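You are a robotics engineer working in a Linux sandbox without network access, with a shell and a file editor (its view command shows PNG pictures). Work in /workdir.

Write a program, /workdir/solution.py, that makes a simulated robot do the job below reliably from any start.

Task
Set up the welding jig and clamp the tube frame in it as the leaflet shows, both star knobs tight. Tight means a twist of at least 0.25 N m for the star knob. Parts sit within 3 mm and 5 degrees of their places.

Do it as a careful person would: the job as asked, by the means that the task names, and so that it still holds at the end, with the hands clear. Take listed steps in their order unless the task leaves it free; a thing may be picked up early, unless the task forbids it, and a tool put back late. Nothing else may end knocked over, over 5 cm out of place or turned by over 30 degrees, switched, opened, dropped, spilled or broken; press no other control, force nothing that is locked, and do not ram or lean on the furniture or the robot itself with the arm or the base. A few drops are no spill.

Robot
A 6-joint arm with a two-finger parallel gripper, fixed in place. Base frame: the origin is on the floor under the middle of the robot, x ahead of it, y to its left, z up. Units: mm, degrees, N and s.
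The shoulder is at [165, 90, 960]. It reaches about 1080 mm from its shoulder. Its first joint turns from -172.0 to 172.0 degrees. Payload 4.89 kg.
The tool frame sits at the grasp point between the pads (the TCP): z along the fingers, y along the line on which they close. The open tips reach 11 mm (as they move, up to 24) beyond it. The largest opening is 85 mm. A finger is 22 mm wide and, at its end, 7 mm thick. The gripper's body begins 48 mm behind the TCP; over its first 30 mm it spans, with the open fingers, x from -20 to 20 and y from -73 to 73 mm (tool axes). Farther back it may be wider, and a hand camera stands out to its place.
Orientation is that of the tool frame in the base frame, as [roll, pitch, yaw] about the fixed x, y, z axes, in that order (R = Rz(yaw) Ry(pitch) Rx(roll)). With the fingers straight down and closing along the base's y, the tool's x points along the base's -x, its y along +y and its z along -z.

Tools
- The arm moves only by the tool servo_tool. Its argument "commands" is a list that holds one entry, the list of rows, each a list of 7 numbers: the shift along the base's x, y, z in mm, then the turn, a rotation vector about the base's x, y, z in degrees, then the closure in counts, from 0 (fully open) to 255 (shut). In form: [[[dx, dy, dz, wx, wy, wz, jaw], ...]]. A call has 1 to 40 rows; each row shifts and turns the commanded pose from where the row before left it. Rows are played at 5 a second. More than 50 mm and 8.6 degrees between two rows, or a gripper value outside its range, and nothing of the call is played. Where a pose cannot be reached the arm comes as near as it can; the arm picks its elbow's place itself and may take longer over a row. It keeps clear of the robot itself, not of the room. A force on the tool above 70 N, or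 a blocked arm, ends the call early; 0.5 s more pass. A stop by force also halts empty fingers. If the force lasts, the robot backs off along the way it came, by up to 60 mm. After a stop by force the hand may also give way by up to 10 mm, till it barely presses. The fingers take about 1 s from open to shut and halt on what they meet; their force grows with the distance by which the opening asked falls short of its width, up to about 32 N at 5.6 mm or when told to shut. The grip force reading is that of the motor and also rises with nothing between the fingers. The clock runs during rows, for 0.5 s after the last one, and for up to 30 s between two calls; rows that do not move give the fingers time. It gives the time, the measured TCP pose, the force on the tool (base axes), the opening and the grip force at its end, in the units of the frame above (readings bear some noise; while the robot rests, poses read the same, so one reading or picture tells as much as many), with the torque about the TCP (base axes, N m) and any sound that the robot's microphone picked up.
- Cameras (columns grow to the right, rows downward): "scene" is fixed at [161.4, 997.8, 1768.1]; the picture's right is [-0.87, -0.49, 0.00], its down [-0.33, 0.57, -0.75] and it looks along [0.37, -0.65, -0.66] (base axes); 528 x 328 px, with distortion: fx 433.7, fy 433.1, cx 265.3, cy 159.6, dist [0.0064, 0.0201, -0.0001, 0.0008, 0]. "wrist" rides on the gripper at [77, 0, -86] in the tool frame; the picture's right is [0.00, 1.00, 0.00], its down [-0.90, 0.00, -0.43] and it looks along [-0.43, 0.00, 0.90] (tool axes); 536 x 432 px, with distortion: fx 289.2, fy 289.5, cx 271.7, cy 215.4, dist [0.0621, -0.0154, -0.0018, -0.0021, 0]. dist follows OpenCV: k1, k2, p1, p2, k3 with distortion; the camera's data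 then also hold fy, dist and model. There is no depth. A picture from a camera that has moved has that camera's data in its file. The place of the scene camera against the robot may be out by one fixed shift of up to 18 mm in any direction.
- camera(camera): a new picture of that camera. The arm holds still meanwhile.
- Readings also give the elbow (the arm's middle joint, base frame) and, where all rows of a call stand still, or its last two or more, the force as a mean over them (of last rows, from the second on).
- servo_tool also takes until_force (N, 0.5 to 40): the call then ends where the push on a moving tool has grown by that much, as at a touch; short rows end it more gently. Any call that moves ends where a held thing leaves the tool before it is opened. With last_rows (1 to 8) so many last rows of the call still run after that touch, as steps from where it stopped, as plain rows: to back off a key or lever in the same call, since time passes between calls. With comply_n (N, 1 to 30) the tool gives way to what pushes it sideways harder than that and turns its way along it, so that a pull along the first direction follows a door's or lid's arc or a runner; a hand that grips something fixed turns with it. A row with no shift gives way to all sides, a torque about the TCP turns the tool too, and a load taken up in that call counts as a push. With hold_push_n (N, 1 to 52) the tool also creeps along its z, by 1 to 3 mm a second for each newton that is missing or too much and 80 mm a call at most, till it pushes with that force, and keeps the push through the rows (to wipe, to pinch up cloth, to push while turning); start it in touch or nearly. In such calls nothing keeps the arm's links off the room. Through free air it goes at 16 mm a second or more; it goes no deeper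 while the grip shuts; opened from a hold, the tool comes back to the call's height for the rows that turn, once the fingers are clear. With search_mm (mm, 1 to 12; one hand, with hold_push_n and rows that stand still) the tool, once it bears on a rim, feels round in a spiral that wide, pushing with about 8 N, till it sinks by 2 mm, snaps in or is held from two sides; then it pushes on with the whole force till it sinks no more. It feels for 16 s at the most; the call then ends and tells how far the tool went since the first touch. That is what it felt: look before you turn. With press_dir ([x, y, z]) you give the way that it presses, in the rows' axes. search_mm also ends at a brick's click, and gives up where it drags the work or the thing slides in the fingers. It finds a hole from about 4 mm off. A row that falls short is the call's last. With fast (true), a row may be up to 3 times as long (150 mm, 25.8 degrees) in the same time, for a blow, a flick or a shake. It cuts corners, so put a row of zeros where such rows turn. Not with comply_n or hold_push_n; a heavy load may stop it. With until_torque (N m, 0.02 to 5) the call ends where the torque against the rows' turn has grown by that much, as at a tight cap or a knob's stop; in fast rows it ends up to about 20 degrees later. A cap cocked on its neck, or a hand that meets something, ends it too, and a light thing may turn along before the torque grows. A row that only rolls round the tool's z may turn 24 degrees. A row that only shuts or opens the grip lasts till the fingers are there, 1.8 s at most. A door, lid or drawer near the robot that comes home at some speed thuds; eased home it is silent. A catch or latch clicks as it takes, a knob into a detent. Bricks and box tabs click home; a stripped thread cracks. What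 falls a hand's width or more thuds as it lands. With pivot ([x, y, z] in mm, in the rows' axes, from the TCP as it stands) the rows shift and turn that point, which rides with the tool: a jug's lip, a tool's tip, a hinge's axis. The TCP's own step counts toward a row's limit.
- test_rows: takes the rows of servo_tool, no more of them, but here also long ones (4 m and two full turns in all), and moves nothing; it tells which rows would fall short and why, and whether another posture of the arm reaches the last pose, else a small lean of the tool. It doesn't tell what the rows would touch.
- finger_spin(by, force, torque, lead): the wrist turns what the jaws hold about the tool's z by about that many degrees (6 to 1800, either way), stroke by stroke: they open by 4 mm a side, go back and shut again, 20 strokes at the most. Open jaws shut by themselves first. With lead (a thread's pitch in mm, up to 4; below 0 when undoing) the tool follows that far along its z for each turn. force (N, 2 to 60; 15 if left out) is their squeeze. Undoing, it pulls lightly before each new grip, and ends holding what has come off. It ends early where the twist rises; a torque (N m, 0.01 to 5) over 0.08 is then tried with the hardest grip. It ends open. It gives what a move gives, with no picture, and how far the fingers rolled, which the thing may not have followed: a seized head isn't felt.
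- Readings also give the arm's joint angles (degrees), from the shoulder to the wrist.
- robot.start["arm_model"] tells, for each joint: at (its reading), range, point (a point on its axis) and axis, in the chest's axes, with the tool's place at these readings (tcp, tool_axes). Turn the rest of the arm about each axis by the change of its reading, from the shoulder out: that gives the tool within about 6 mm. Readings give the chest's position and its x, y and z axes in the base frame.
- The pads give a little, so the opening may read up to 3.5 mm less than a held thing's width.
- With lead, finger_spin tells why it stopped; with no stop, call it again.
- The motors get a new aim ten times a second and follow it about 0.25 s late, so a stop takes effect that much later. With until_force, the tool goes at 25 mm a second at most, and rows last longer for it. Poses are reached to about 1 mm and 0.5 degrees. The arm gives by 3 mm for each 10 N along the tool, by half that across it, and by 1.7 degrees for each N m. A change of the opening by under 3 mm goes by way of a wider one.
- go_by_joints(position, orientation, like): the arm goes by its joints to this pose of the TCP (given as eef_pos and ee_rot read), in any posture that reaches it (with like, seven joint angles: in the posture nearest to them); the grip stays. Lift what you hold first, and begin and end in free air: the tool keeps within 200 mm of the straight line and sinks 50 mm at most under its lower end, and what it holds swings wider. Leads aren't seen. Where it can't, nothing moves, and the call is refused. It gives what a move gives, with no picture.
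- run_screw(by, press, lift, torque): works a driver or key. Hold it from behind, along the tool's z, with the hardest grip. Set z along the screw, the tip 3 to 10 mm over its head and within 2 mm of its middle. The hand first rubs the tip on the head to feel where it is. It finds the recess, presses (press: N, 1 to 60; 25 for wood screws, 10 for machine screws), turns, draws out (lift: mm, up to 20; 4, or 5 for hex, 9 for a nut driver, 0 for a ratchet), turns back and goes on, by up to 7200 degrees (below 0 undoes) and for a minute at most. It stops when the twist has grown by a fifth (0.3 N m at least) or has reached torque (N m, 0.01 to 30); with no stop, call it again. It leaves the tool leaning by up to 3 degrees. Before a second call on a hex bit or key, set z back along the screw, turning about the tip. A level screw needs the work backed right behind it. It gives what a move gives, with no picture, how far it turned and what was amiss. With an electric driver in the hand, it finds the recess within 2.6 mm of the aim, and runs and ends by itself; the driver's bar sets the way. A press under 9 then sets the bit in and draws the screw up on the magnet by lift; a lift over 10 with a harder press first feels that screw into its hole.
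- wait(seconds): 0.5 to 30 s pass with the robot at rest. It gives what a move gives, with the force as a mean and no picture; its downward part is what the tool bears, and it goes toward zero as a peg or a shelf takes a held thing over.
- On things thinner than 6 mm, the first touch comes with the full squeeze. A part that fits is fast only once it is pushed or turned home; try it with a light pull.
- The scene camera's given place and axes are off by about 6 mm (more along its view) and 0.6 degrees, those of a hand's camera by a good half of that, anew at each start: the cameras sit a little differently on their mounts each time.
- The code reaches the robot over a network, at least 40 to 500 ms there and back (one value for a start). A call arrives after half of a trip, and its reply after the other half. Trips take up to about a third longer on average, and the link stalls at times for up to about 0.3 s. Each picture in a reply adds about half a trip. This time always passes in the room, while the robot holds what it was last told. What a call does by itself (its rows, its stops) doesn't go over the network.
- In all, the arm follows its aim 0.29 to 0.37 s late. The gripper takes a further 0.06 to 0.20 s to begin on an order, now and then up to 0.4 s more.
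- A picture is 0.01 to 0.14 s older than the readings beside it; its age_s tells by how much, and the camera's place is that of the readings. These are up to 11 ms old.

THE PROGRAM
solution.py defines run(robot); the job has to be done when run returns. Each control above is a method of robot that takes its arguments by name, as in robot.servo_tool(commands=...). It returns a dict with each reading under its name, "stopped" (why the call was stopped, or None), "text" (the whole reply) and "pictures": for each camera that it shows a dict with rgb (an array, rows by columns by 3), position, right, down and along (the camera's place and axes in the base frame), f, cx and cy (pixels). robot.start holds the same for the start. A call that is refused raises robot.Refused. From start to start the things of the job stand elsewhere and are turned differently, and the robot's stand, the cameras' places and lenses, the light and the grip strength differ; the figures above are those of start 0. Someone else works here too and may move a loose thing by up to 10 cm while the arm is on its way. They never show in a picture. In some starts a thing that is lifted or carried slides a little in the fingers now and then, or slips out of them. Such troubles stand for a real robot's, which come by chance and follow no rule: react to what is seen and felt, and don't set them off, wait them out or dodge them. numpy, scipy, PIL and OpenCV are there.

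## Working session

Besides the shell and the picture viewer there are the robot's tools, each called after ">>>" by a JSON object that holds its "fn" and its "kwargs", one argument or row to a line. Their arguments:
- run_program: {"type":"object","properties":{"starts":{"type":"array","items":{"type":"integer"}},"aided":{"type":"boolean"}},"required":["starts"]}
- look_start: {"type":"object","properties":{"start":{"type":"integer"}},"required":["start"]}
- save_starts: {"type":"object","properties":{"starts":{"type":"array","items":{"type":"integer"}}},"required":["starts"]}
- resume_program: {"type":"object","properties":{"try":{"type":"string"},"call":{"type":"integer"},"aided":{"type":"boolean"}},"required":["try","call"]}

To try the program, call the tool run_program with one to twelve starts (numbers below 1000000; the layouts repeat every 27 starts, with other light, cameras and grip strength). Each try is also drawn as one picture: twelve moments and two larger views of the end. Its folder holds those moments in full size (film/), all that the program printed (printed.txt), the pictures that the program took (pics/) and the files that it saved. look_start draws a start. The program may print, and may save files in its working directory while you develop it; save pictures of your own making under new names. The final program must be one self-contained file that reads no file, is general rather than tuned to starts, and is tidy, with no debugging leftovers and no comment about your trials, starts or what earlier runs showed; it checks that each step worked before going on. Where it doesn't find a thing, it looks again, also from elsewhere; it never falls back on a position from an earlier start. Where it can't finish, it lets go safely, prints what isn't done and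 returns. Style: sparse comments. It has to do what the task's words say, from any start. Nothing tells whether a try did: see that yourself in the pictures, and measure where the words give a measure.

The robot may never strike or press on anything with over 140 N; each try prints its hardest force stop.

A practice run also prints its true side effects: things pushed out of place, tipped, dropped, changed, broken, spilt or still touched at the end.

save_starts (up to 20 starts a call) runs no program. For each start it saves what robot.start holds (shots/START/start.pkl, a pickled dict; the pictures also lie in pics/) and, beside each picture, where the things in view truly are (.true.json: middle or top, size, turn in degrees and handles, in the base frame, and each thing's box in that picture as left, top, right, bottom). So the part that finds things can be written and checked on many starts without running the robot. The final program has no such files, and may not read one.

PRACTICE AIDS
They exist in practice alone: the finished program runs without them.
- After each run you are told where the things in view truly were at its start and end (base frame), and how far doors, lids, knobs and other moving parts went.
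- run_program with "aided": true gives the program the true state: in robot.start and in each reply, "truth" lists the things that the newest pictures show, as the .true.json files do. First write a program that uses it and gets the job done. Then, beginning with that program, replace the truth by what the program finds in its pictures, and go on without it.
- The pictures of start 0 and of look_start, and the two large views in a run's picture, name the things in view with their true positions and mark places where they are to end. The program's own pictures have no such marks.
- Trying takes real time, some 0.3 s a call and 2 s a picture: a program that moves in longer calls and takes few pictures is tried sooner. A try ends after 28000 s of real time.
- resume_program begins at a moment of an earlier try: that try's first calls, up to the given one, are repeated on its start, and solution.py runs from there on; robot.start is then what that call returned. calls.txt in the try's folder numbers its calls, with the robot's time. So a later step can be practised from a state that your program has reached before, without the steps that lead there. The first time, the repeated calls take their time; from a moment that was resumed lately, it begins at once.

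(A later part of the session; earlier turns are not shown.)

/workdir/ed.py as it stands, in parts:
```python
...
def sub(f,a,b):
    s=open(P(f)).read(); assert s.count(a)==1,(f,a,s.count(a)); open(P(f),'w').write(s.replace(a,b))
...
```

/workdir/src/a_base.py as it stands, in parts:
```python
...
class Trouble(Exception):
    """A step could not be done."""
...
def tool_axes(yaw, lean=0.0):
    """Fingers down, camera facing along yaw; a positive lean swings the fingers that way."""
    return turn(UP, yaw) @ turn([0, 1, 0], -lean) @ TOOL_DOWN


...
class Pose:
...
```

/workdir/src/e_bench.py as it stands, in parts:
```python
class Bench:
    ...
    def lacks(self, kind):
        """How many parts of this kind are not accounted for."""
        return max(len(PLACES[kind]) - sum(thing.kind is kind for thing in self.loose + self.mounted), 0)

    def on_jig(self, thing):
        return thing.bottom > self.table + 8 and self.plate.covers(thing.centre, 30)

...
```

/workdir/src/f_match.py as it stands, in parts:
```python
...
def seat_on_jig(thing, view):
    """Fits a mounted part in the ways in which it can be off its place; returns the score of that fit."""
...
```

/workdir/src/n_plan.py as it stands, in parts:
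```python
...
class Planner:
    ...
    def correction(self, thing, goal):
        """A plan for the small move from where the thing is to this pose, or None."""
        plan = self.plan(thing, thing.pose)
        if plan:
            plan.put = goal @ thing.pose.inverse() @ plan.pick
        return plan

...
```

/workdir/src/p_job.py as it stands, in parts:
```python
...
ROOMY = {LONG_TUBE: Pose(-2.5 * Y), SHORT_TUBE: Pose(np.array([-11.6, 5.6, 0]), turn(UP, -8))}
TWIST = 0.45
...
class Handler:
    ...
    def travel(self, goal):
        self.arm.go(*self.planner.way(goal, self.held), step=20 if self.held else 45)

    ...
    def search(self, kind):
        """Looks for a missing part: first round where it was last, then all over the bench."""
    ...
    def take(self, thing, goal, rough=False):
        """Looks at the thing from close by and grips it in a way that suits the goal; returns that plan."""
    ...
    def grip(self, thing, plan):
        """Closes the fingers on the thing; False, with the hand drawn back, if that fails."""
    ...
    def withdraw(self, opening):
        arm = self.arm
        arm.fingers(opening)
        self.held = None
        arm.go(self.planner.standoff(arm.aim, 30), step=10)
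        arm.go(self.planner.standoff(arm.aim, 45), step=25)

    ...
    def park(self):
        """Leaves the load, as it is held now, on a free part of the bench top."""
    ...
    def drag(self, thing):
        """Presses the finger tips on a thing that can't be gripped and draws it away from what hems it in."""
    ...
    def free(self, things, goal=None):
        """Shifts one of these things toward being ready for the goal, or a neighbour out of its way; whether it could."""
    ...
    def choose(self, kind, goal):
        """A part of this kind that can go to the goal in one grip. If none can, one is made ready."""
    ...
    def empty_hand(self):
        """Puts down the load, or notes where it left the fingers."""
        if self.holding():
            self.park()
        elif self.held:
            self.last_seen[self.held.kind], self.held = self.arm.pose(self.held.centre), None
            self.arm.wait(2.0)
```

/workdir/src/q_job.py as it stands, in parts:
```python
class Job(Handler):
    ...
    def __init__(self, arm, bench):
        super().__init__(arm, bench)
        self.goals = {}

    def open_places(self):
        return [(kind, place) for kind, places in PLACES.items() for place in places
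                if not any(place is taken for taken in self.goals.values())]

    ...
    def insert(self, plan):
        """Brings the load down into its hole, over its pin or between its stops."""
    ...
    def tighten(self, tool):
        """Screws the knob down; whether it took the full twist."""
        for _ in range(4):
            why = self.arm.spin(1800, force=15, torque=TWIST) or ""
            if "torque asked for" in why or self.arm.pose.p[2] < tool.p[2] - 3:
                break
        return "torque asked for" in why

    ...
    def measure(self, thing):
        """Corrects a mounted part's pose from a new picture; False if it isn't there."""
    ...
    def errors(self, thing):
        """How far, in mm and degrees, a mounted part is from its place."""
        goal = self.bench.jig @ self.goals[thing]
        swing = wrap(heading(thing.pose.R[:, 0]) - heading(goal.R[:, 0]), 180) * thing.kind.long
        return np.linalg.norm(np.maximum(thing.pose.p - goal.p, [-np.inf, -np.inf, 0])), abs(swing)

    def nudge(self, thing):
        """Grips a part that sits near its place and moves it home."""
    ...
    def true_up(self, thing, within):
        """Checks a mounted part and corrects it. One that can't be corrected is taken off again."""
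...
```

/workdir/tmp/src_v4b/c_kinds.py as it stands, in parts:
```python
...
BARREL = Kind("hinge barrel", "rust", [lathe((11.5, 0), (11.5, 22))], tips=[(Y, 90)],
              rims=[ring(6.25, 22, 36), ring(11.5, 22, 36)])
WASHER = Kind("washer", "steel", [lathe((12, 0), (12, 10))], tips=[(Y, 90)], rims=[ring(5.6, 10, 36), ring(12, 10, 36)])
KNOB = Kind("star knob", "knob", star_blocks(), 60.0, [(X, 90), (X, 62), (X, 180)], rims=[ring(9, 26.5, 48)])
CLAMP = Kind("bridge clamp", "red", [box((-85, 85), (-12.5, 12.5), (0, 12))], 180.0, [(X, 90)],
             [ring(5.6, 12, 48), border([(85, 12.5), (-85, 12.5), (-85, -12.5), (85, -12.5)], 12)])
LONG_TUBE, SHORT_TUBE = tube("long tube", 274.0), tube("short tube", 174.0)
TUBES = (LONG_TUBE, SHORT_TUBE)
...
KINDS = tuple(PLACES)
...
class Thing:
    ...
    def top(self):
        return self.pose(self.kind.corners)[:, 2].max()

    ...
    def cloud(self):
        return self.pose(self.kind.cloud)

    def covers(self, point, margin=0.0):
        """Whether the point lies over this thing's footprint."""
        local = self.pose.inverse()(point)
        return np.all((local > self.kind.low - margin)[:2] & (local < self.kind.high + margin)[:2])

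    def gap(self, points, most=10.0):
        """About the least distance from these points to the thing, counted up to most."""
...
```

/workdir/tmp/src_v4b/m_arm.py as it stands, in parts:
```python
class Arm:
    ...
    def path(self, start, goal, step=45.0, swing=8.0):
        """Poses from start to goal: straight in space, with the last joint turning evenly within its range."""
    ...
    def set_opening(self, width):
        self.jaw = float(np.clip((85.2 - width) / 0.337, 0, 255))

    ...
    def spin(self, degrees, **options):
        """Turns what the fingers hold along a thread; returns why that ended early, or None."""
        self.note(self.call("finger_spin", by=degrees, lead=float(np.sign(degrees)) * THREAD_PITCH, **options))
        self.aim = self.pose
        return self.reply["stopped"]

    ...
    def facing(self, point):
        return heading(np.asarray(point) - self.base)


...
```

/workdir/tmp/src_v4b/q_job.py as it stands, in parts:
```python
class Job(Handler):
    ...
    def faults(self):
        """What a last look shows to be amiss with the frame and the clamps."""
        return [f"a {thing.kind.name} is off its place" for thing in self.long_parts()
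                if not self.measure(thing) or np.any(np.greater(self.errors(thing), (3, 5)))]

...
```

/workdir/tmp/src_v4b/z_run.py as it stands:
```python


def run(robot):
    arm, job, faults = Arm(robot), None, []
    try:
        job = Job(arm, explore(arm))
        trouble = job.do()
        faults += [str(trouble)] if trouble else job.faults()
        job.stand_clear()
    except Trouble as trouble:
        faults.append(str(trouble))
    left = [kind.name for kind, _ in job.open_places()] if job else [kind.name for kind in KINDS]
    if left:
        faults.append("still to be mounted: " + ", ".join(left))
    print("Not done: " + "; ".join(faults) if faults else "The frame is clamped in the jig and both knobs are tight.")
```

```bash
cd /workdir && cat src/o_survey.py; echo ------; cat tmp/src_v4b/q_job.py 2>/dev/null | sed -n 60,200p; echo ------; cat devtail.py; echo -----; cat exptail.py; echo ----; cat summ.py; cat build.py
```

```text
PLATE_LEVEL = 772.0
# Spots on the plate, with the camera's turn, pitch and distance, from which the plate and the camera are measured.
MEASURING_VIEWS = ((60, -110, -150, 10, 220), (0, -110, -80, 45, 235), (-70, 0, -10, 5, 200), (0, 110, 60, 45, 235),
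                   (60, 110, 130, 10, 220), (60, 0, -10, 50, 380))
SURVEY_SPOTS = ((150, 0), (130, 260), (130, 500), (-90, 480), (-90, 240), (-130, 0), (-100, -240), (-100, -480),
                (130, -500), (130, -260))


def sight_plate(arm):
    """The plate's rough pose, and a picture that shows all of it."""
    for azimuth in (0, 40, -40, 20, -20, 60, -60):
        arm.go(Pose(arm.base * [1, 1, 0] + 600 * level(azimuth) + (PLATE_LEVEL + 380) * UP, tool_axes(azimuth)))
        found = find_plate(arm.look(), PLATE_LEVEL)
        for _ in range(3):
            pose = found and camera_pose(found[0].p, 370, heading(found[0].R[:, 0]), 8)
            if not pose or not arm.reaches(pose):
                break
            arm.go(pose)
            view = arm.look()
            found = find_plate(view, found[0].p[2])
            if found and found[2]:
                return found[0], view
    raise Trouble("the jig's plate is nowhere to be seen")


def measure_jig(arm):
    """The plate's exact pose. The same pictures tell how the camera sits on the hand."""
    for _ in range(2):
        jig, view = sight_plate(arm)
        views = [view]
        for x, y, yaw, pitch, distance in MEASURING_VIEWS:
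            arm.go(camera_pose(jig([x, y, 0]), distance, arm.facing(jig.p) + yaw, pitch))
            views.append(arm.look())
        jig, mount, counts, misfit = calibrate(views, jig, arm.mount)
        if sum(counts) > 60 and misfit < 0.5:
            arm.mount = mount
            arm.rebase(views[-1].tool.p - arm.pose.p)
            return jig
    raise Trouble("the plate's holes could not be measured")


def survey_pose(arm, jig, roomy, target, distance, swing, steepest):
    """A pose, well short of the leaflet or else roomy, from which the camera sees this spot of the bench."""
    yaw = heading(jig.R[:, 0])
    yaw += wrap(arm.facing(target) - yaw) / 2
    for share, pitch in itertools.product((1, 0.5), range(steepest, 57, 6)):
        pose = camera_pose(target, distance, yaw + share * swing, pitch)
        if arm.reaches(pose) and (jig.inverse()(pose.p)[0] < 150 or roomy(pose)):
            return pose
    return None


def survey(arm, jig, go, roomy, spots, distance, swing=0.0, steepest=8):
    """Pictures of these spots of the bench top, which are given in the jig's frame."""
    views = []
    for x, y in spots:
        pose = survey_pose(arm, jig, roomy, jig([x, y, -PLATE_HEIGHT]), distance, swing, steepest)
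        if pose:
            go(pose)
            views.append(arm.look())
    return views


def explore(arm):
    """Measures the jig and maps what stands and lies round it."""
    jig = measure_jig(arm)
    arm.go(Pose(jig([50, 0, 270]), tool_axes(heading(jig.R[:, 0]), 30)))
    ahead = arm.look()
    views = survey(arm, jig, arm.go, lambda pose: False, SURVEY_SPOTS, 390)
    bench = Bench(jig, np.median([wood_tone(view) for view in views], 0))
    bench.leaflet = bench.find_leaflet(ahead)
    for rack in Finder(bench, views).find([RACK])[:1]:
        bench.rack = rack
        bench.solids.append(rack)
    bench.observe(views, thorough=False)
    if any(map(bench.lacks, KINDS)):
        bench.observe(views)
    return bench
------
        yaws = heading(thing.pose.R[:, 0]) + np.array([0, 180]) if thing.kind.long else self.arm.facing(thing.centre) + np.array([0, 100])
        tools = sorted((Pose(thing.centre + 15 * UP, tool_axes(yaw)) for yaw in yaws), key=lambda tool: abs(self.arm.roll(tool)))
        tool = tools[1] if other_side and self.arm.reaches(tools[1]) else tools[0]
        return self.overview(tool) if thing.kind.long else self.planner.raised(self.planner.standoff(tool, 100), None)

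    def measure(self, thing):
        """Corrects a mounted part's pose from a new picture; False if it isn't there."""
        self.arm.set_opening(85)
        for other_side in (False, True):
            self.travel(self.over(thing, other_side))
            view = self.arm.look()
            offset = jig_offset(view, self.bench.jig)
            seen = Thing(thing.kind, thing.pose.moved(offset))
            if seat_on_jig(seen, view) > 0.55:
                thing.pose = seen.pose.moved(-offset)
                return True
        return False

    def errors(self, thing):
        """How far, in mm and degrees, a mounted part is from its place."""
        goal = self.bench.jig @ self.goals[thing]
        swing = wrap(heading(thing.pose.R[:, 0]) - heading(goal.R[:, 0]), 180) * thing.kind.long
        return np.linalg.norm(np.maximum(thing.pose.p - goal.p, [-np.inf, -np.inf, 0])), abs(swing)

    def nudge(self, thing):
        """Grips a part that sits near its place and moves it home."""
        arm, goal = self.arm, self.bench.jig @ self.goals[thing]
        plan = self.planner.correction(thing, goal @ Pose(0.3 * Y) if thing.kind in TUBES else goal)
        if plan and self.grip(thing, plan):
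            tool = self.put(plan)
            if thing.kind.long:
                arm.move(tool, step=2, until_force=10)
                arm.settle(tool, 0.5)
            else:
                self.feel_in(tool)
            self.withdraw(plan.open_to_leave)
            thing.pose = goal

    def true_up(self, thing, within):
        """Checks a mounted part and corrects it. One that is gone or can't be corrected counts as loose again."""
        for attempt in range(4):
            if not self.measure(thing):
                break
            distance, swing = self.errors(thing)
            if distance < min(within + 0.5 * attempt, 2.7) and swing < 2.5:
                return
            if attempt == 3 or thing.kind is KNOB:
                break
            self.nudge(thing)
        self.reject(thing)

    def reject(self, thing):
        if thing.kind is KNOB:
            self.unscrew(thing)
        self.bench.mounted.remove(thing)
        del self.goals[thing]
        if not self.held:
            self.study(thing)
        raise Trouble(f"the {thing.kind.name} does not sit in its place")

    def unscrew(self, thing):
        plan = self.planner.correction(thing, thing.pose)
        if plan and self.grip(thing, plan):
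            for _ in range(3):
                if self.arm.spin(-1800, force=30) and self.arm.opening < self.width + 6:
                    break
            self.arm.fingers(0)

    def mount(self, kind, place):
        goal = self.bench.jig @ place
        first = goal @ ROOMY[kind] if kind in TUBES else goal
        plan = self.take(self.choose(kind, first), first)
        tool = self.insert(plan)
        fast = kind is not KNOB or self.tighten(tool)
        thing = Thing(kind, first)
        self.bench.mounted.append(thing)
        self.goals[thing] = place
        self.withdraw(plan.open_to_leave + 6 * (kind is KNOB))
        if not fast:
            self.reject(thing)
        self.true_up(thing, 1.2 if kind in TUBES else 1.6)

    def long_parts(self):
        return [thing for thing in self.bench.mounted if thing.kind.long]

    def do(self):
        """Works through the leaflet; returns why it had to give up, or None."""
        mishaps, checked = [], set()
        while self.open_places():
            kind, place = self.open_places()[0]
            try:
                if mishaps:
                    self.recover()
                if kind in (LOCATOR, CLAMP, KNOB) and kind not in checked:
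                    for thing in self.long_parts():
                        self.true_up(thing, 1.8)
                    checked.add(kind)
                self.mount(kind, place)
                mishaps = []
            except Trouble as trouble:
                mishaps.append(trouble)
                if len(mishaps) > 8 or sum(isinstance(mishap, Missing) for mishap in mishaps) > 1:
                    return trouble
        return None

    def faults(self):
        """What a last look shows to be amiss with the frame and the clamps."""
        return [f"a {thing.kind.name} is off its place" for thing in self.long_parts()
                if not self.measure(thing) or np.any(np.greater(self.errors(thing), (3, 5)))]

    def stand_clear(self):
        """Leaves any load on the bench and lifts the hand away from the work."""
        self.last_seen = {}
        if self.holding():
            self.recover()
        self.arm.set_opening(85)
        self.travel(Pose(self.bench.jig([-120, 0, 260]), tool_axes(self.arm.facing(self.bench.jig.p))))
------


import pickle as _pk, time as _time, traceback as _tb, base64 as _b64
class Recorder:
    def __init__(s, robot, n0=0):
        s.r, s.start, s.Refused, s.n, s.calls, s.n0 = robot, robot.start, robot.Refused, n0, [], n0
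        s.f = open('log.txt', 'w', buffering=1); s.states = {}; s.notes = []
    def __getattr__(s, name):
        def call(**k):
            r = getattr(s.r, name)(**k); s.n += 1
            s.calls.append((name, k, {a: b for a, b in r.items() if a != 'pictures'}))
            if name == 'camera': s.say('cam')
            else:
                rows = np.array(k['commands'][0]) if 'commands' in k else np.zeros((0, 7))
                o = ' '.join(f'{a}={b}' for a, b in k.items() if a != 'commands')
                s.say(f"{name[:5]} n{len(rows)} d{rows[:, :3].sum(0).round(1).tolist()} j{rows[-1, 6] if len(rows) else 0:.0f} {o} -> t{r['time']:.0f} {r['eef_pos']} {r['ee_rot']} F{r['force']} M{r['moment']} o{r['opening']} {r['stopped'] or ''}"
                      + (' ' + repr(r['text'][:700]) if name == 'finger_spin' or 'search_mm' in k or 'sound' in r['text'] else ''))
            return r
        return call
    def say(s, *a): print(s.n, *a, file=s.f)
def _pack(t): return t and (t.kind.name, t.pose.p, t.pose.R, t.askew)
def _state(job):
    a, b = job.arm, job.bench
    return dict(mount=a.mount, bias=a.bias, jaw=a.jaw, aim=(a.aim.p, a.aim.R), pose=(a.pose.p, a.pose.R), opening=a.opening, jig=(b.jig.p, b.jig.R), wood=b.wood, rack=_pack(b.rack), leaflet=_pack(b.leaflet),
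                loose=[_pack(t) for t in b.loose], mounted=[_pack(t) for t in b.mounted], held=_pack(job.held))
def _unpack(t): return t and Thing({k.name: k for k in KINDS + (RACK, LEAFLET)}[t[0]], Pose(np.array(t[1]), np.array(t[2])), askew=len(t) > 3 and t[3])
def _bench(st):
    b = Bench(Pose(*map(np.array, st['jig'])), np.array(st['wood'])); b.rack, b.leaflet = _unpack(st['rack']), _unpack(st['leaflet'])
    if b.rack: b.solids.append(b.rack)
    b.loose, b.mounted = [_unpack(t) for t in st['loose']], [_unpack(t) for t in st['mounted']]
    return b
def _show(x):
    if isinstance(x, Thing): return f'{x.kind.name}@{x.centre.round(1).tolist()}' + ('' if x.upright else f'ax{x.pose.R[:, 2].round(2).tolist()}') + '~' * x.askew + (f'q{x.quality:.2f}' if x.quality else '')
    if isinstance(x, Pose): return str(x.p.round(1).tolist())
    if isinstance(x, Kind): return x.name
    if isinstance(x, Plan): return f'plan(c{x.cost:.1f} t{np.degrees(np.arccos(min(-x.pick.R[2, 2], 1))):.0f},{np.degrees(np.arccos(min(-x.put.R[2, 2], 1))):.0f} w{x.grip.width:.0f}{"X" * int(x.grip.across[2] > .9)} o{x.open_to_pick:.0f},{x.open_to_leave:.0f})'
    if isinstance(x, View): return 'view'
    if isinstance(x, np.ndarray): return str(x.round(2).tolist())
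    if isinstance(x, float): return f'{x:.2f}'
    if isinstance(x, (list, tuple)): return '[' + ', '.join(map(_show, x)) + ']'
    return str(x)[:60]
_REC = None; _JOB = None
def _trace(owner, name):
    f = getattr(owner, name) if owner else globals()[name]
    def g(*a, **k):
        global _JOB
        if owner in (Job, Handler): _JOB = a[0]
        if name in ('mount', 'recover', 'faults'): _REC.states[_REC.n] = _state(a[0]); _dump()
        if name == 'look' and _JOB: _REC.notes.append((_REC.n + 1, _state(_JOB), [x.name for x in _tb.extract_stack() if x.name != 'g'][-4:]))
        if owner in (Job, Handler): _REC.say('>', name, *map(_show, a[1:]))
        try: r = f(*a, **k)
        except Trouble as e: _REC.say('!', name, e); raise
        if r is not None and name != 'look': _REC.say('<', name, _show(r))
        return r
    setattr(owner, name, g) if owner else globals().__setitem__(name, g)
for _c in (Job, Handler):
    for _n in list(vars(_c)):
        if callable(getattr(_c, _n)) and _n not in ('__init__', 'travel', 'overview', 'put', 'holding', 'check_hold', 'over', 'open_places', 'long_parts', 'pictures', 'withdraw'): _trace(_c, _n)
_trace(None, 'seat_on_jig')
_INJECT = {}
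_travel = Handler.travel
def _drop_travel(self, goal):
    if self.held and self.holding() and _tb.extract_stack()[-3].name == 'g' and _tb.extract_stack()[-2].name == 'insert':
        key = int(abs(sum(_REC.start.get('scene_at') or _REC.r.start['pictures']['scene']['position'])) * 10 + .5)
        rng = _REC.__dict__.setdefault('rng', np.random.default_rng(key + _INJECT.get('seed', 0)))
        todo = _INJECT.get(key, {}).get(self.held.kind.name, [])
        far = todo.pop(0) if todo else 0
        if far:
            way = self.planner.way(goal, self.held); poses = self.arm.route(way[:-1], 20); k = len(self.arm.route(way[:1], 20))
            n = int(np.clip(k + rng.random() * far / 20 if far > 0 else len(poses) + (.25 + .75 * rng.random()) * far / 20, min(k, len(poses) - 1), len(poses) - 1))
            _REC.say('INJECT', self.held.kind.name)
            if n > 30: self.arm.play(poses[:n - 10]); poses, n = poses[n - 10:], 10
            rows = [np.r_[b.p - a.p, turn_between(a.R, b.R), 255 if i < n - 1 else np.clip((85.2 - self.width - 12) / .337, 0, 255)].tolist() for i, (a, b) in enumerate(zip([self.arm.aim] + poses, poses[:n + 2]))]
            self.arm.note(_REC.servo_tool(commands=[rows[:40]])); self.arm.aim = self.arm.pose; self.arm.fingers(self.width + 12); self.arm.fingers(0)
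            raise Trouble('injected drop')
    _travel(self, goal)
Handler.travel = _drop_travel
_trace(Arm, 'look'); _trace(Bench, 'observe'); _trace(None, 'jig_offset'); _trace(None, 'seat_in_fingers')
def _dump(): _pk.dump(dict(calls=_REC.calls, states=_REC.states, notes=_REC.notes, n0=_REC.n0, start={a: b for a, b in _REC.start.items() if a != 'pictures'}), open('rec.pkl', 'wb'))
_RESUME = None
_run = run
def run(robot):
    global _REC, explore
    _REC = Recorder(robot, _RESUME['n'] if _RESUME else 0)
    if _RESUME:
        _REC.start = dict(_RESUME['start'])
        def explore(arm):
            st = _RESUME['state']
            arm.mount, arm.bias, arm.jaw, arm.opening = np.array(st['mount']), np.array(st['bias']), st['jaw'], st['opening']
            arm.aim, arm.pose = Pose(*map(np.array, st['aim'])), Pose(*map(np.array, st['pose']))
            return _bench(st)
        init = Job.__init__
        def init2(self, arm, bench):
            init(self, arm, bench); self.held = _unpack(_RESUME['state']['held']); self.width = 20
            for t in bench.mounted: self.goals[t] = min(PLACES[t.kind], key=lambda p: np.linalg.norm(bench.jig(p.p) - t.pose.p))
            if self.held: self.recover()
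        Job.__init__ = init2
    try: _run(_REC)
    except Exception: print(_tb.format_exc()[-300:]); _REC.say(_tb.format_exc())
    finally: _dump(); print('calls', _REC.n, 'cpu', round(_time.process_time()))
-----

_SETUP = {}
def _lay(job, what):
    N = dict(sto=STOP, lon=LONG_TUBE, sho=SHORT_TUBE, loc=LOCATOR, bar=BARREL, cla=CLAMP, was=WASHER, kno=KNOB)
    kind, how = N[what[:3]], what[3:]; P, B = job.planner, job.bench
    thing = min((t for t in B.loose if t.kind is kind and t.upright), key=lambda t: np.linalg.norm(t.centre - job.arm.base))
    if how == 'w':
        for side, y in itertools.product((1, -1), (0, 60, -60, 110, -110)):
            place = B.jig @ Pose(np.array([side * 140.0, y, 3.0]), turn(UP, 90))
            if min(Thing(kind, place.moved(-38 * UP)).gap(o.cloud(), 30) for o in B.loose + [B.rack] if o is not thing) > 5 and P.plan(thing, place, True):
                plan = job.take(thing, place, True); job.travel(plan.put.moved(30 * UP)); job.arm.go(plan.put, step=5); job.withdraw(plan.open_to_leave)
                t = Thing(kind, place); B.loose.append(t); return job.study(t)
        return _REC.say('SETUP FAILED', what)
    rests = {'+': [turn(X, 58)], '-': [turn(X, -58)], '1': kind.rests[1:2], '2': kind.rests[2:3], '3': [kind.rests[1], kind.rests[-1]]}[how]
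    for rest in rests:
        place = P.cheapest(thing, P.free_places(thing, rest, 2), 18)
        if not place: return _REC.say('SETUP FAILED', what)
        job.shift(thing, place)
        thing = min((t for t in B.loose if t.kind is kind), key=lambda t: np.linalg.norm(t.centre - place.p))
_do = Job.do
def _do_after_setup(self):
    global _JOB
    _JOB = self
    key = int(abs(sum(_REC.r.start['pictures']['scene']['position'])) * 10 + .5)
    for what in _SETUP.get(key, '').split():
        _REC.say('INJECT', what)
        try: _lay(self, what)
        except Trouble as e:
            _REC.say('SETUP FAILED', what, e)
            try: self.recover()
            except Trouble: pass
    _REC.say('INJECT done')
    return _do(self)
Job.do = _do_after_setup
----
import sys,glob,re
for d in sorted(glob.glob(f'runs/{sys.argv[1]}_start*'),key=lambda s:int(s.split('start')[1])):
    if len(sys.argv)>2 and d.split('start')[1] not in sys.argv[2:]: continue
    out=[];last='';kind='';ins=False
    for l in open(d+'/log.txt'):
        n,_,r=l.strip().partition(' ')
        sh=lambda s:re.sub(r'(\d)\.\d(?=[],])',r'\1',s).replace(', ',',')
        if r.startswith('> mount'): kind=r[8:].split(' [')[0]
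        if r.startswith('> insert'): ins=True
        if r.startswith('> set_down'): ins=False
        if r.startswith('! '):
            m=r.split(' ',2)[2][:60].replace('the ','').replace('arm stopped on its way: stopped in ','')
            if (n,m)!=last: out.append(f'{n}!{m}'); last=(n,m)
        elif r.startswith('< observe') and r!='< observe []': out.append(f'{n}+'+sh(r[11:-1])[:110]) if int(n)>60 or r.count('@')<15 else out.append(f'found {r.count("@")}')
        elif r.startswith(('> shift','> drag','> reject','> unscrew')): out.append(f'{n}'+r[2:].split('@')[0])
        elif r.startswith('> nudge') and 'tube' not in r: out.append(f'{n}'+r[2:].split('@')[0])
        elif r.startswith('> nudge'): out.append('n')
        elif r.startswith(('INJECT','SETUP')): out.append(n+r)
        elif r.startswith('< feel_in'): out[-1]+=f'>{float(r[10:]):.0f}'
        elif r.startswith('< lower') and abs(float(r[8:])-(7.6 if kind=='star knob' and ins else 0))>2.0: out.append(f'{n}{kind[:3] if ins else "low"}{float(r[8:]):.0f}')
        elif r.startswith('< faults'): out.append('END'+r[9:])
        elif 'Error' in r: out.append(l.strip()[:100])
    print(d.split('/')[1],' '.join(out[:70]),'\n')
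# build.py            -> clean solution;  build.py dev -> with recorder;  build.py dev RUN CALL -> resume state
import glob,sys,pickle,base64
src=''.join(open(f).read() for f in sorted(glob.glob('/workdir/src/[a-z]_*.py')))
a=sys.argv[1:]
if a:
    tail=open('/workdir/devtail.py').read()
    if len(a)>2:
        R=pickle.load(open(f'/workdir/runs/{a[1]}/rec.pkl','rb')); n=int(a[2])
        tail=tail.replace('_RESUME = None','_RESUME = _pk.loads(_b64.b64decode(%r))'%base64.b64encode(pickle.dumps(dict(n=n,state=R['states'][n],start=R['start']))))
    import os
    if os.environ.get('INJECT'):
        import json
        N=dict(sto='stop pin',lon='long tube',sho='short tube',loc='locating pin',bar='hinge barrel',cla='bridge clamp',was='washer',kno='star knob')
        key=lambda s:int(abs(sum(pickle.load(open(f'/workdir/shots/{s}/start.pkl','rb'))['pictures']['scene']['position']))*10+.5)
        I={(key(s) if s!='seed' else s):({N[k]:v for k,v in d.items()} if s!='seed' else d) for s,d in eval(os.environ['INJECT']).items()}
        tail=tail.replace('_INJECT = {}','_INJECT = '+repr(I))
    if os.environ.get('SETUP'):
        key=lambda s:int(abs(sum(pickle.load(open(f'/workdir/shots/{s}/start.pkl','rb'))['pictures']['scene']['position']))*10+.5)
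        tail+=open('/workdir/exptail.py').read().replace('_SETUP = {}','_SETUP = '+repr({key(s):v for s,v in eval(os.environ['SETUP']).items()}))
    src+=tail
open('/workdir/solution.py','w').write(src)
```

```bash
cd /workdir && cat > tmp/e1.py <<'EOF'
import sys; sys.path.insert(0,'/workdir')
from ed import *
s=open('src/q_job.py').read()
i=s.index('    def true_up(')
s=s[:i]+'''    def true_up(self, thing, within):
        """Checks a mounted part and corrects it. One that can't be corrected is marked to come off again."""
        clamped = thing.kind in (LONG_TUBE, CLAMP) and any(
            other.kind is KNOB and np.hypot(*(other.centre - thing.centre)[:2]) < 95 for other in self.bench.mounted)
        slacks = (1,) if clamped or thing.kind is KNOB else (0, 0.3, 0.6, 1)
        for slack in slacks:
            if not self.measure(thing):
                self.forget(thing)
                raise Trouble(f"the {thing.kind.name} is not at its place")
            distance, swing = self.errors(thing)
            if distance < within + slack * (2.8 - within) and swing < 2.5 + 2 * slack:
                del self.unchecked[thing]
                return
            if slack < slacks[-1]:
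                self.nudge(thing)
        thing.askew = True
        raise Trouble(f"the {thing.kind.name} does not sit in its place")

    def enter(self, thing, place):
        """Counts a part as mounted, pending its check."""
        self.bench.mounted.append(thing)
        self.goals[thing] = place
        self.unchecked[thing] = 1.2 if thing.kind in TUBES else 1.6

    def forget(self, thing):
        self.bench.mounted.remove(thing)
        del self.goals[thing]
        self.unchecked.pop(thing, None)
        self.last_seen[thing.kind] = thing.centre

    def doubt_frame(self):
        """Has the tubes and clamps checked anew before the work goes on."""
        for thing in self.bench.mounted:
            if thing.kind.long:
                self.unchecked.setdefault(thing, 1.8)

    def mount(self, kind, place):
        goal = self.bench.jig @ place
        first = goal @ ROOMY[kind] if kind in TUBES else goal
        plan = self.take(self.choose(kind, first), first)
        tool = self.insert(plan)
        thing = Thing(kind, first, askew=kind is KNOB and not self.tighten(tool))
        self.enter(thing, place)
        if kind in (SHORT_TUBE, BARREL, WASHER, KNOB) and all(other is not kind for other, _ in self.open_places()):
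            self.doubt_frame()
        self.withdraw(plan.open_to_leave + 6 * (kind is KNOB))
        if thing.askew:
            raise Trouble("the star knob does not get tight")

    def take_off(self, thing):
        """Takes a mounted part out of the jig and leaves it on the bench top."""
        arm, plan = self.arm, self.planner.correction(thing, thing.pose)
        if not plan or not self.grip(thing, plan):
            if not self.measure(thing):
                self.forget(thing)
            raise Trouble(f"the {thing.kind.name} can't be taken off")
        thing.askew = True
        if thing.kind is KNOB and not any("come off" in (arm.spin(-1800, force=30, torque=3 * TWIST) or "") for _ in range(4)):
            self.withdraw(plan.open_to_pick)
            raise Trouble("the star knob does not come off")
        self.forget(thing)
        self.park()

    def misfits(self):
        """The mounted parts that sit wrong, and those that the leaflet puts on after these or after a missing one."""
        mounted = self.bench.mounted
        kinds = [kind for kind, _ in self.open_places()] + [thing.kind for thing in mounted if thing.askew]
        first = min(map(KINDS.index, kinds), default=len(KINDS))
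        return [thing for thing in mounted if thing.askew or KINDS.index(thing.kind) > first]

    def make_room(self, stray):
        """For a part that has fallen into the jig where the fingers can't get at it."""
        clamps = [thing for thing in self.bench.mounted if thing.kind is CLAMP and thing.gap(stray.cloud(), 30) < 30]
        if clamps:
            min(clamps, key=lambda clamp: clamp.gap(stray.cloud(), 30)).askew = True
        else:
            self.doubt_frame()
            self.drag(stray)
        raise Trouble(f"the {stray.kind.name} is caught in the jig")

    def advance(self):
        """Takes the next step: clears the jig of what doesn't belong there, checks a part or mounts one."""
        strays = [thing for thing in self.bench.loose if self.bench.on_jig(thing)]
        if strays and self.free(strays):
            self.doubt_frame()
        elif self.misfits():
            self.take_off(self.misfits()[-1])
        elif strays:
            self.make_room(strays[0])
        elif self.unchecked:
            self.true_up(*next(iter(self.unchecked.items())))
        else:
            self.mount(*self.open_places()[0])

    def recount(self):
        """Looks whether a lost part has dropped into its own place, and whether the frame still lies in the jig."""
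        for kind, place in self.open_places()[:1]:
            thing = Thing(kind, self.bench.jig @ place, askew=kind is KNOB)
            below = np.hypot(*(self.last_seen.get(kind, np.inf) - thing.centre)[:2]) < 20
            if below and self.bench.lacks(kind) and self.measure(thing, 0.75):
                self.enter(thing, place)
        self.doubt_frame()
        for thing in list(self.unchecked):
            if not self.measure(thing):
                self.forget(thing)

    def recover(self):
        """Frees the hand and finds again what has gone astray."""
        self.empty_hand()
        if any(self.bench.lacks(kind) and self.bench.plate.covers(spot, 60) for kind, spot in self.last_seen.items()):
            self.recount()
        while self.last_seen:
            kind = next(iter(self.last_seen))
            self.search(kind)
            del self.last_seen[kind]

    def do(self):
        """Works through the leaflet; returns why it had to give up, or None."""
        mishaps, shaken, most = [], False, 0
        for _ in range(250):
            try:
                if shaken:
                    self.recover()
                shaken = False
                if not self.open_places() and not self.unchecked:
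                    return None
                self.advance()
            except Trouble as trouble:
                mishaps, shaken = mishaps + [trouble], True
                if len(mishaps) > 12 or sum(isinstance(mishap, Missing) for mishap in mishaps) > 1:
                    return trouble
            if len(self.goals) > most and not self.unchecked:
                mishaps, most = [], len(self.goals)
        return Trouble("the work makes no headway")

    def stand_clear(self):
        """Leaves any load on the bench and lifts the hand away from the work."""
        self.empty_hand()
        self.arm.set_opening(85)
        self.travel(Pose(self.bench.jig([-120, 0, 260]), tool_axes(self.arm.facing(self.bench.jig.p))))
'''
open('src/q_job.py','w').write(s)
sub('q_job.py','''        self.goals = {}
''','''        self.goals = {}
        self.unchecked = {}
''')
sub('q_job.py','def measure(self, thing):','def measure(self, thing, least=0.55):')
sub('q_job.py','seat_on_jig(seen, view) > 0.55','seat_on_jig(seen, view) > least')
sub('z_run.py','''        faults += [str(trouble)] if trouble else job.faults()
''','''        faults += [str(trouble)] if trouble else []
''')
EOF
python tmp/e1.py && cat ed.py && cat dev.py && cat t41.py t39.py
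```

```text
def P(f): return '/workdir/'+(f if f.startswith(('dev','build','summ')) else 'src/'+f)
def sub(f,a,b):
    s=open(P(f)).read(); assert s.count(a)==1,(f,a,s.count(a)); open(P(f),'w').write(s.replace(a,b))
def between(f,a,b,new):
    s=open(P(f)).read(); i=s.index(a); j=s.index(b,i) if b else len(s); open(P(f),'w').write(s[:i]+new+s[j:])
import glob,pickle,json,cv2,numpy as np,time
for _f in sorted(glob.glob('/workdir/src/[a-y]_*.py')): exec(compile(open(_f).read(),_f,'exec'))
from sheet import sheet
import os
RD=lambda d: f'data/{d}' if os.path.exists(f'data/{d}') else f'runs/{d}'
def tool_of(r): return Pose(np.array(r['eef_pos'],float),Rotation.from_euler('xyz',r['ee_rot'],degrees=True).as_matrix())
def pload(f):
    c=json.load(open(f.replace('.png','.json'))); c['rgb']=cv2.imread(f)[:,:,::-1].copy(); return c
def vload(f,mount=np.zeros(6),opening=85): return View(pload(f),mount,opening)
def wr(d): return sorted(glob.glob(f'{RD(d)}/pics/*wrist.png'),key=lambda f:int(f.split('/')[-1].split('_')[0]))
def bgr(v): return np.ascontiguousarray(v.rgb[:,:,::-1].astype(np.uint8))
def cont(im,m,c=(0,255,0)): cv2.drawContours(im,cv2.findContours(m.astype(np.uint8),cv2.RETR_LIST,cv2.CHAIN_APPROX_NONE)[0],-1,c,1); return im
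def load_survey(d):
    L=pickle.load(open(f'{RD(d)}/log.pkl','rb'))
    return Pose(L['jig'][0],turn(UP,L['jig'][1])),[vload(f,L['mount']) for f in wr(d)[-18:]],L
SURV=[d.split('/')[-1] for d in sorted(glob.glob('data/010_*'))]
TN={'stop pin':'stop pin','long tube':'long frame tube','short tube':'short frame tube','locating pin':'locating pin','hinge barrel':'hinge barrel','bridge clamp':'bridge clamp','washer':'thick washer','star knob':'star knob'}
def overlay(v,things,c=(0,255,0)):
    im=cv2.resize(bgr(v),None,fx=2,fy=2,interpolation=cv2.INTER_CUBIC)
    for t in things:
        if v.frames(t.cloud()).any():
            for p in t.outline(v,3)[1]:
                q=(p*2+.5).round().astype(int)
                if 0<=q[0]<im.shape[1]-1 and 0<=q[1]<im.shape[0]-1: im[q[1]:q[1]+2,q[0]:q[0]+2]=c
    return im
_t=open('/workdir/devtail.py').read()
exec(_t[_t.index('def _unpack'):_t.index('_REC = None')])
def rec(d): return pickle.load(open(f'{RD(d)}/rec.pkl','rb'))
def looks(d,tag=None):
    """(call, view, bench, held, state, stack) of each look after the survey"""
    R=rec(d)
    cams=[R['n0']+i+1 for i,c in enumerate(R['calls']) if c[0]=='camera']; files=wr(d)[1:] if not R['n0'] else wr(d)[-len(cams):]
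    for n,st,stack in R['notes']:
        if tag and not any(t in stack for t in tag.split('|')): continue
        f=files[cams.index(n)] if n in cams[:len(files)] else ''
        if os.path.exists(f): yield n,vload(f,np.array(st['mount']),st['opening']),_bench(st),_unpack(st['held']),st,stack
def crop(im,c,w,h):
    x,y=int(np.clip(c[0]-w//2,0,im.shape[1]-w)),int(np.clip(c[1]-h//2,0,im.shape[0]-h)); return im[y:y+h,x:x+w].copy()
def label(im,s): cv2.putText(im,s,(4,16),0,.55,(0,255,255),1,cv2.LINE_AA); return im
def at(d,n):
    for x in looks(d):
        if x[0]==n: return x
def evid(B,v,c):
    m=B.evidence(v)[c]; return cv2.cvtColor(((m+1)*127).astype(np.uint8),cv2.COLOR_GRAY2BGR)
def half(im): return cv2.resize(im,None,fx=.5,fy=.5,interpolation=cv2.INTER_AREA)
def truth(d):
    k=int(d.split('start')[1])%27; T={}
    for f in glob.glob(f'shots/{k}/pics/*.true.json')+glob.glob(f'shots/{k+27}/pics/*.true.json'):
        for t in json.load(open(f))['things']: T[(t['name'],round(t['centre'][0]/8),round(t['centre'][1]/8))]=t
    return list(T.values())
def terr(t,T):
    c=[np.linalg.norm((t.centre-x['centre'])[:2]) for x in T if x['name']==TN[t.kind.name]]
    return min(c) if c else -1
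def survey_views(d):
    R=rec(d); st=R['states'][min(R['states'])]; n=min(R['states'])
    k=sum(c[0]=='camera' for c in R['calls'][:n]); return [vload(f,np.array(st['mount'])) for f in wr(d)[1:k+1]],_bench(st)

import re
def events(d):
    """each observe call of a run: dict(n, what, views (lazy), bench (lazy), target, result)"""
    R=rec(d); cams=[R['n0']+i+1 for i,c in enumerate(R['calls']) if c[0]=='camera']; files=dict(zip(cams,wr(d)[1:]))
    notes={n:(st,stack) for n,st,stack in R['notes']}
    out=[];pend=[];ctx=None
    for l in open(RD(d)+'/log.txt'):
        n,_,r=l.strip().partition(' ')
        if not n.isdigit(): continue
        n=int(n)
        if r.startswith(('> study','> inspect','> search')): ctx=r[2:]; pend=[]
        elif r=='cam': pend.append(n)
        elif r.startswith('< observe') and pend and pend[-1] in notes:
            what=ctx.split()[0]; m=re.match(r'\w+ ([a-z ]+)@\[([^\]]*)\]',ctx)
            out.append(dict(d=d,n=n,what=what,cams=[(k,files[k],notes[k][0]) for k in pend if k in notes],target=m and (m[1],np.array(eval(m[2]))),result=r[10:]))
            pend=[]
            if what=='study': ctx='search'
    return out
def setup(e):
    V=[vload(f,np.array(st['mount']),st['opening']) for _,f,st in e['cams']]; B=_bench(e['cams'][-1][2]); focus=None
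    if e['target']:
        c=[t for t in B.loose if t.kind.name==e['target'][0] and np.linalg.norm(t.centre-e['target'][1])<1]
        if c: focus=c[0]
        if c and e['what']=='study': B.loose.remove(focus)
    return V,B,focus
def event(d,n): return next(e for e in events(d) if e['n']==n)
show,bench_of,unpack=_show,_bench,_unpack
from dev import *
O={**pickle.load(open('tmp/tubes0.pkl','rb')),**pickle.load(open('tmp/tubes1.pkl','rb'))}
old={}
for d in {k[0] for k in O}:
    for l in open(f'runs/{d}/log.txt'):
        m=re.match(r'(\d+) > errors \w+ tube@(\[[^\]]*\])',l)
        if m: old[d,int(m[1])]=np.array(eval(m[2]))
D=[]
for k in sorted(O):
    name,s,q,p,R,was,off=O[k]
    if k in old:
        dd=R[:2,:2].T@(p-old[k])[:2]; ex=R[:2,:2].T@(p-was)[:2]; D.append((dd[0],dd[1],q,s))
        if abs(dd[0])>1.2 or q<.78: print(k,name,f's{s:.2f} q{q:.2f} new-old',dd.round(1),'new-expected',ex.round(1))
D=np.array(D); print(np.percentile(abs(D[:,0]),[50,90,99]),np.percentile(abs(D[:,1]),[50,90,99]),np.percentile(D[D[:,3]>.8,2],[0,1,10,50]))
# collect tube measure looks -> tmp/tubes.pkl (file, mount, opening, jig, thing)
from dev import *
out=[]
for f in sorted(glob.glob('runs/01[3-6]_*/log.txt')):
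    d=f.split('/')[1]; R=rec(d); cams=[R['n0']+i+1 for i,c in enumerate(R['calls']) if c[0]=='camera']; files=dict(zip(cams,wr(d)[1:]))
    notes={n:st for n,st,_ in R['notes']}; cur=None
    for l in open(f):
        n,_,r=l.strip().partition(' ')
        m=re.match(r'> measure (\w+ tube)@(\[[^\]]*\])',r)
        if m: cur=(m[1],np.array(eval(m[2])))
        elif r.startswith('> measure'): cur=None
        elif r.startswith('< seat_on_jig') and cur and int(n) in notes and int(n) in files:
            st=notes[int(n)]; t=min((t for t in st['mounted'] if t[0]==cur[0]),key=lambda t:np.linalg.norm(t[1][:2]-cur[1][:2]))
            out.append((d,int(n),files[int(n)],st['mount'],st['opening'],st['jig'],t,float(r[14:])))
pickle.dump(out,open('tmp/tubes.pkl','wb')); print(len(out))
```

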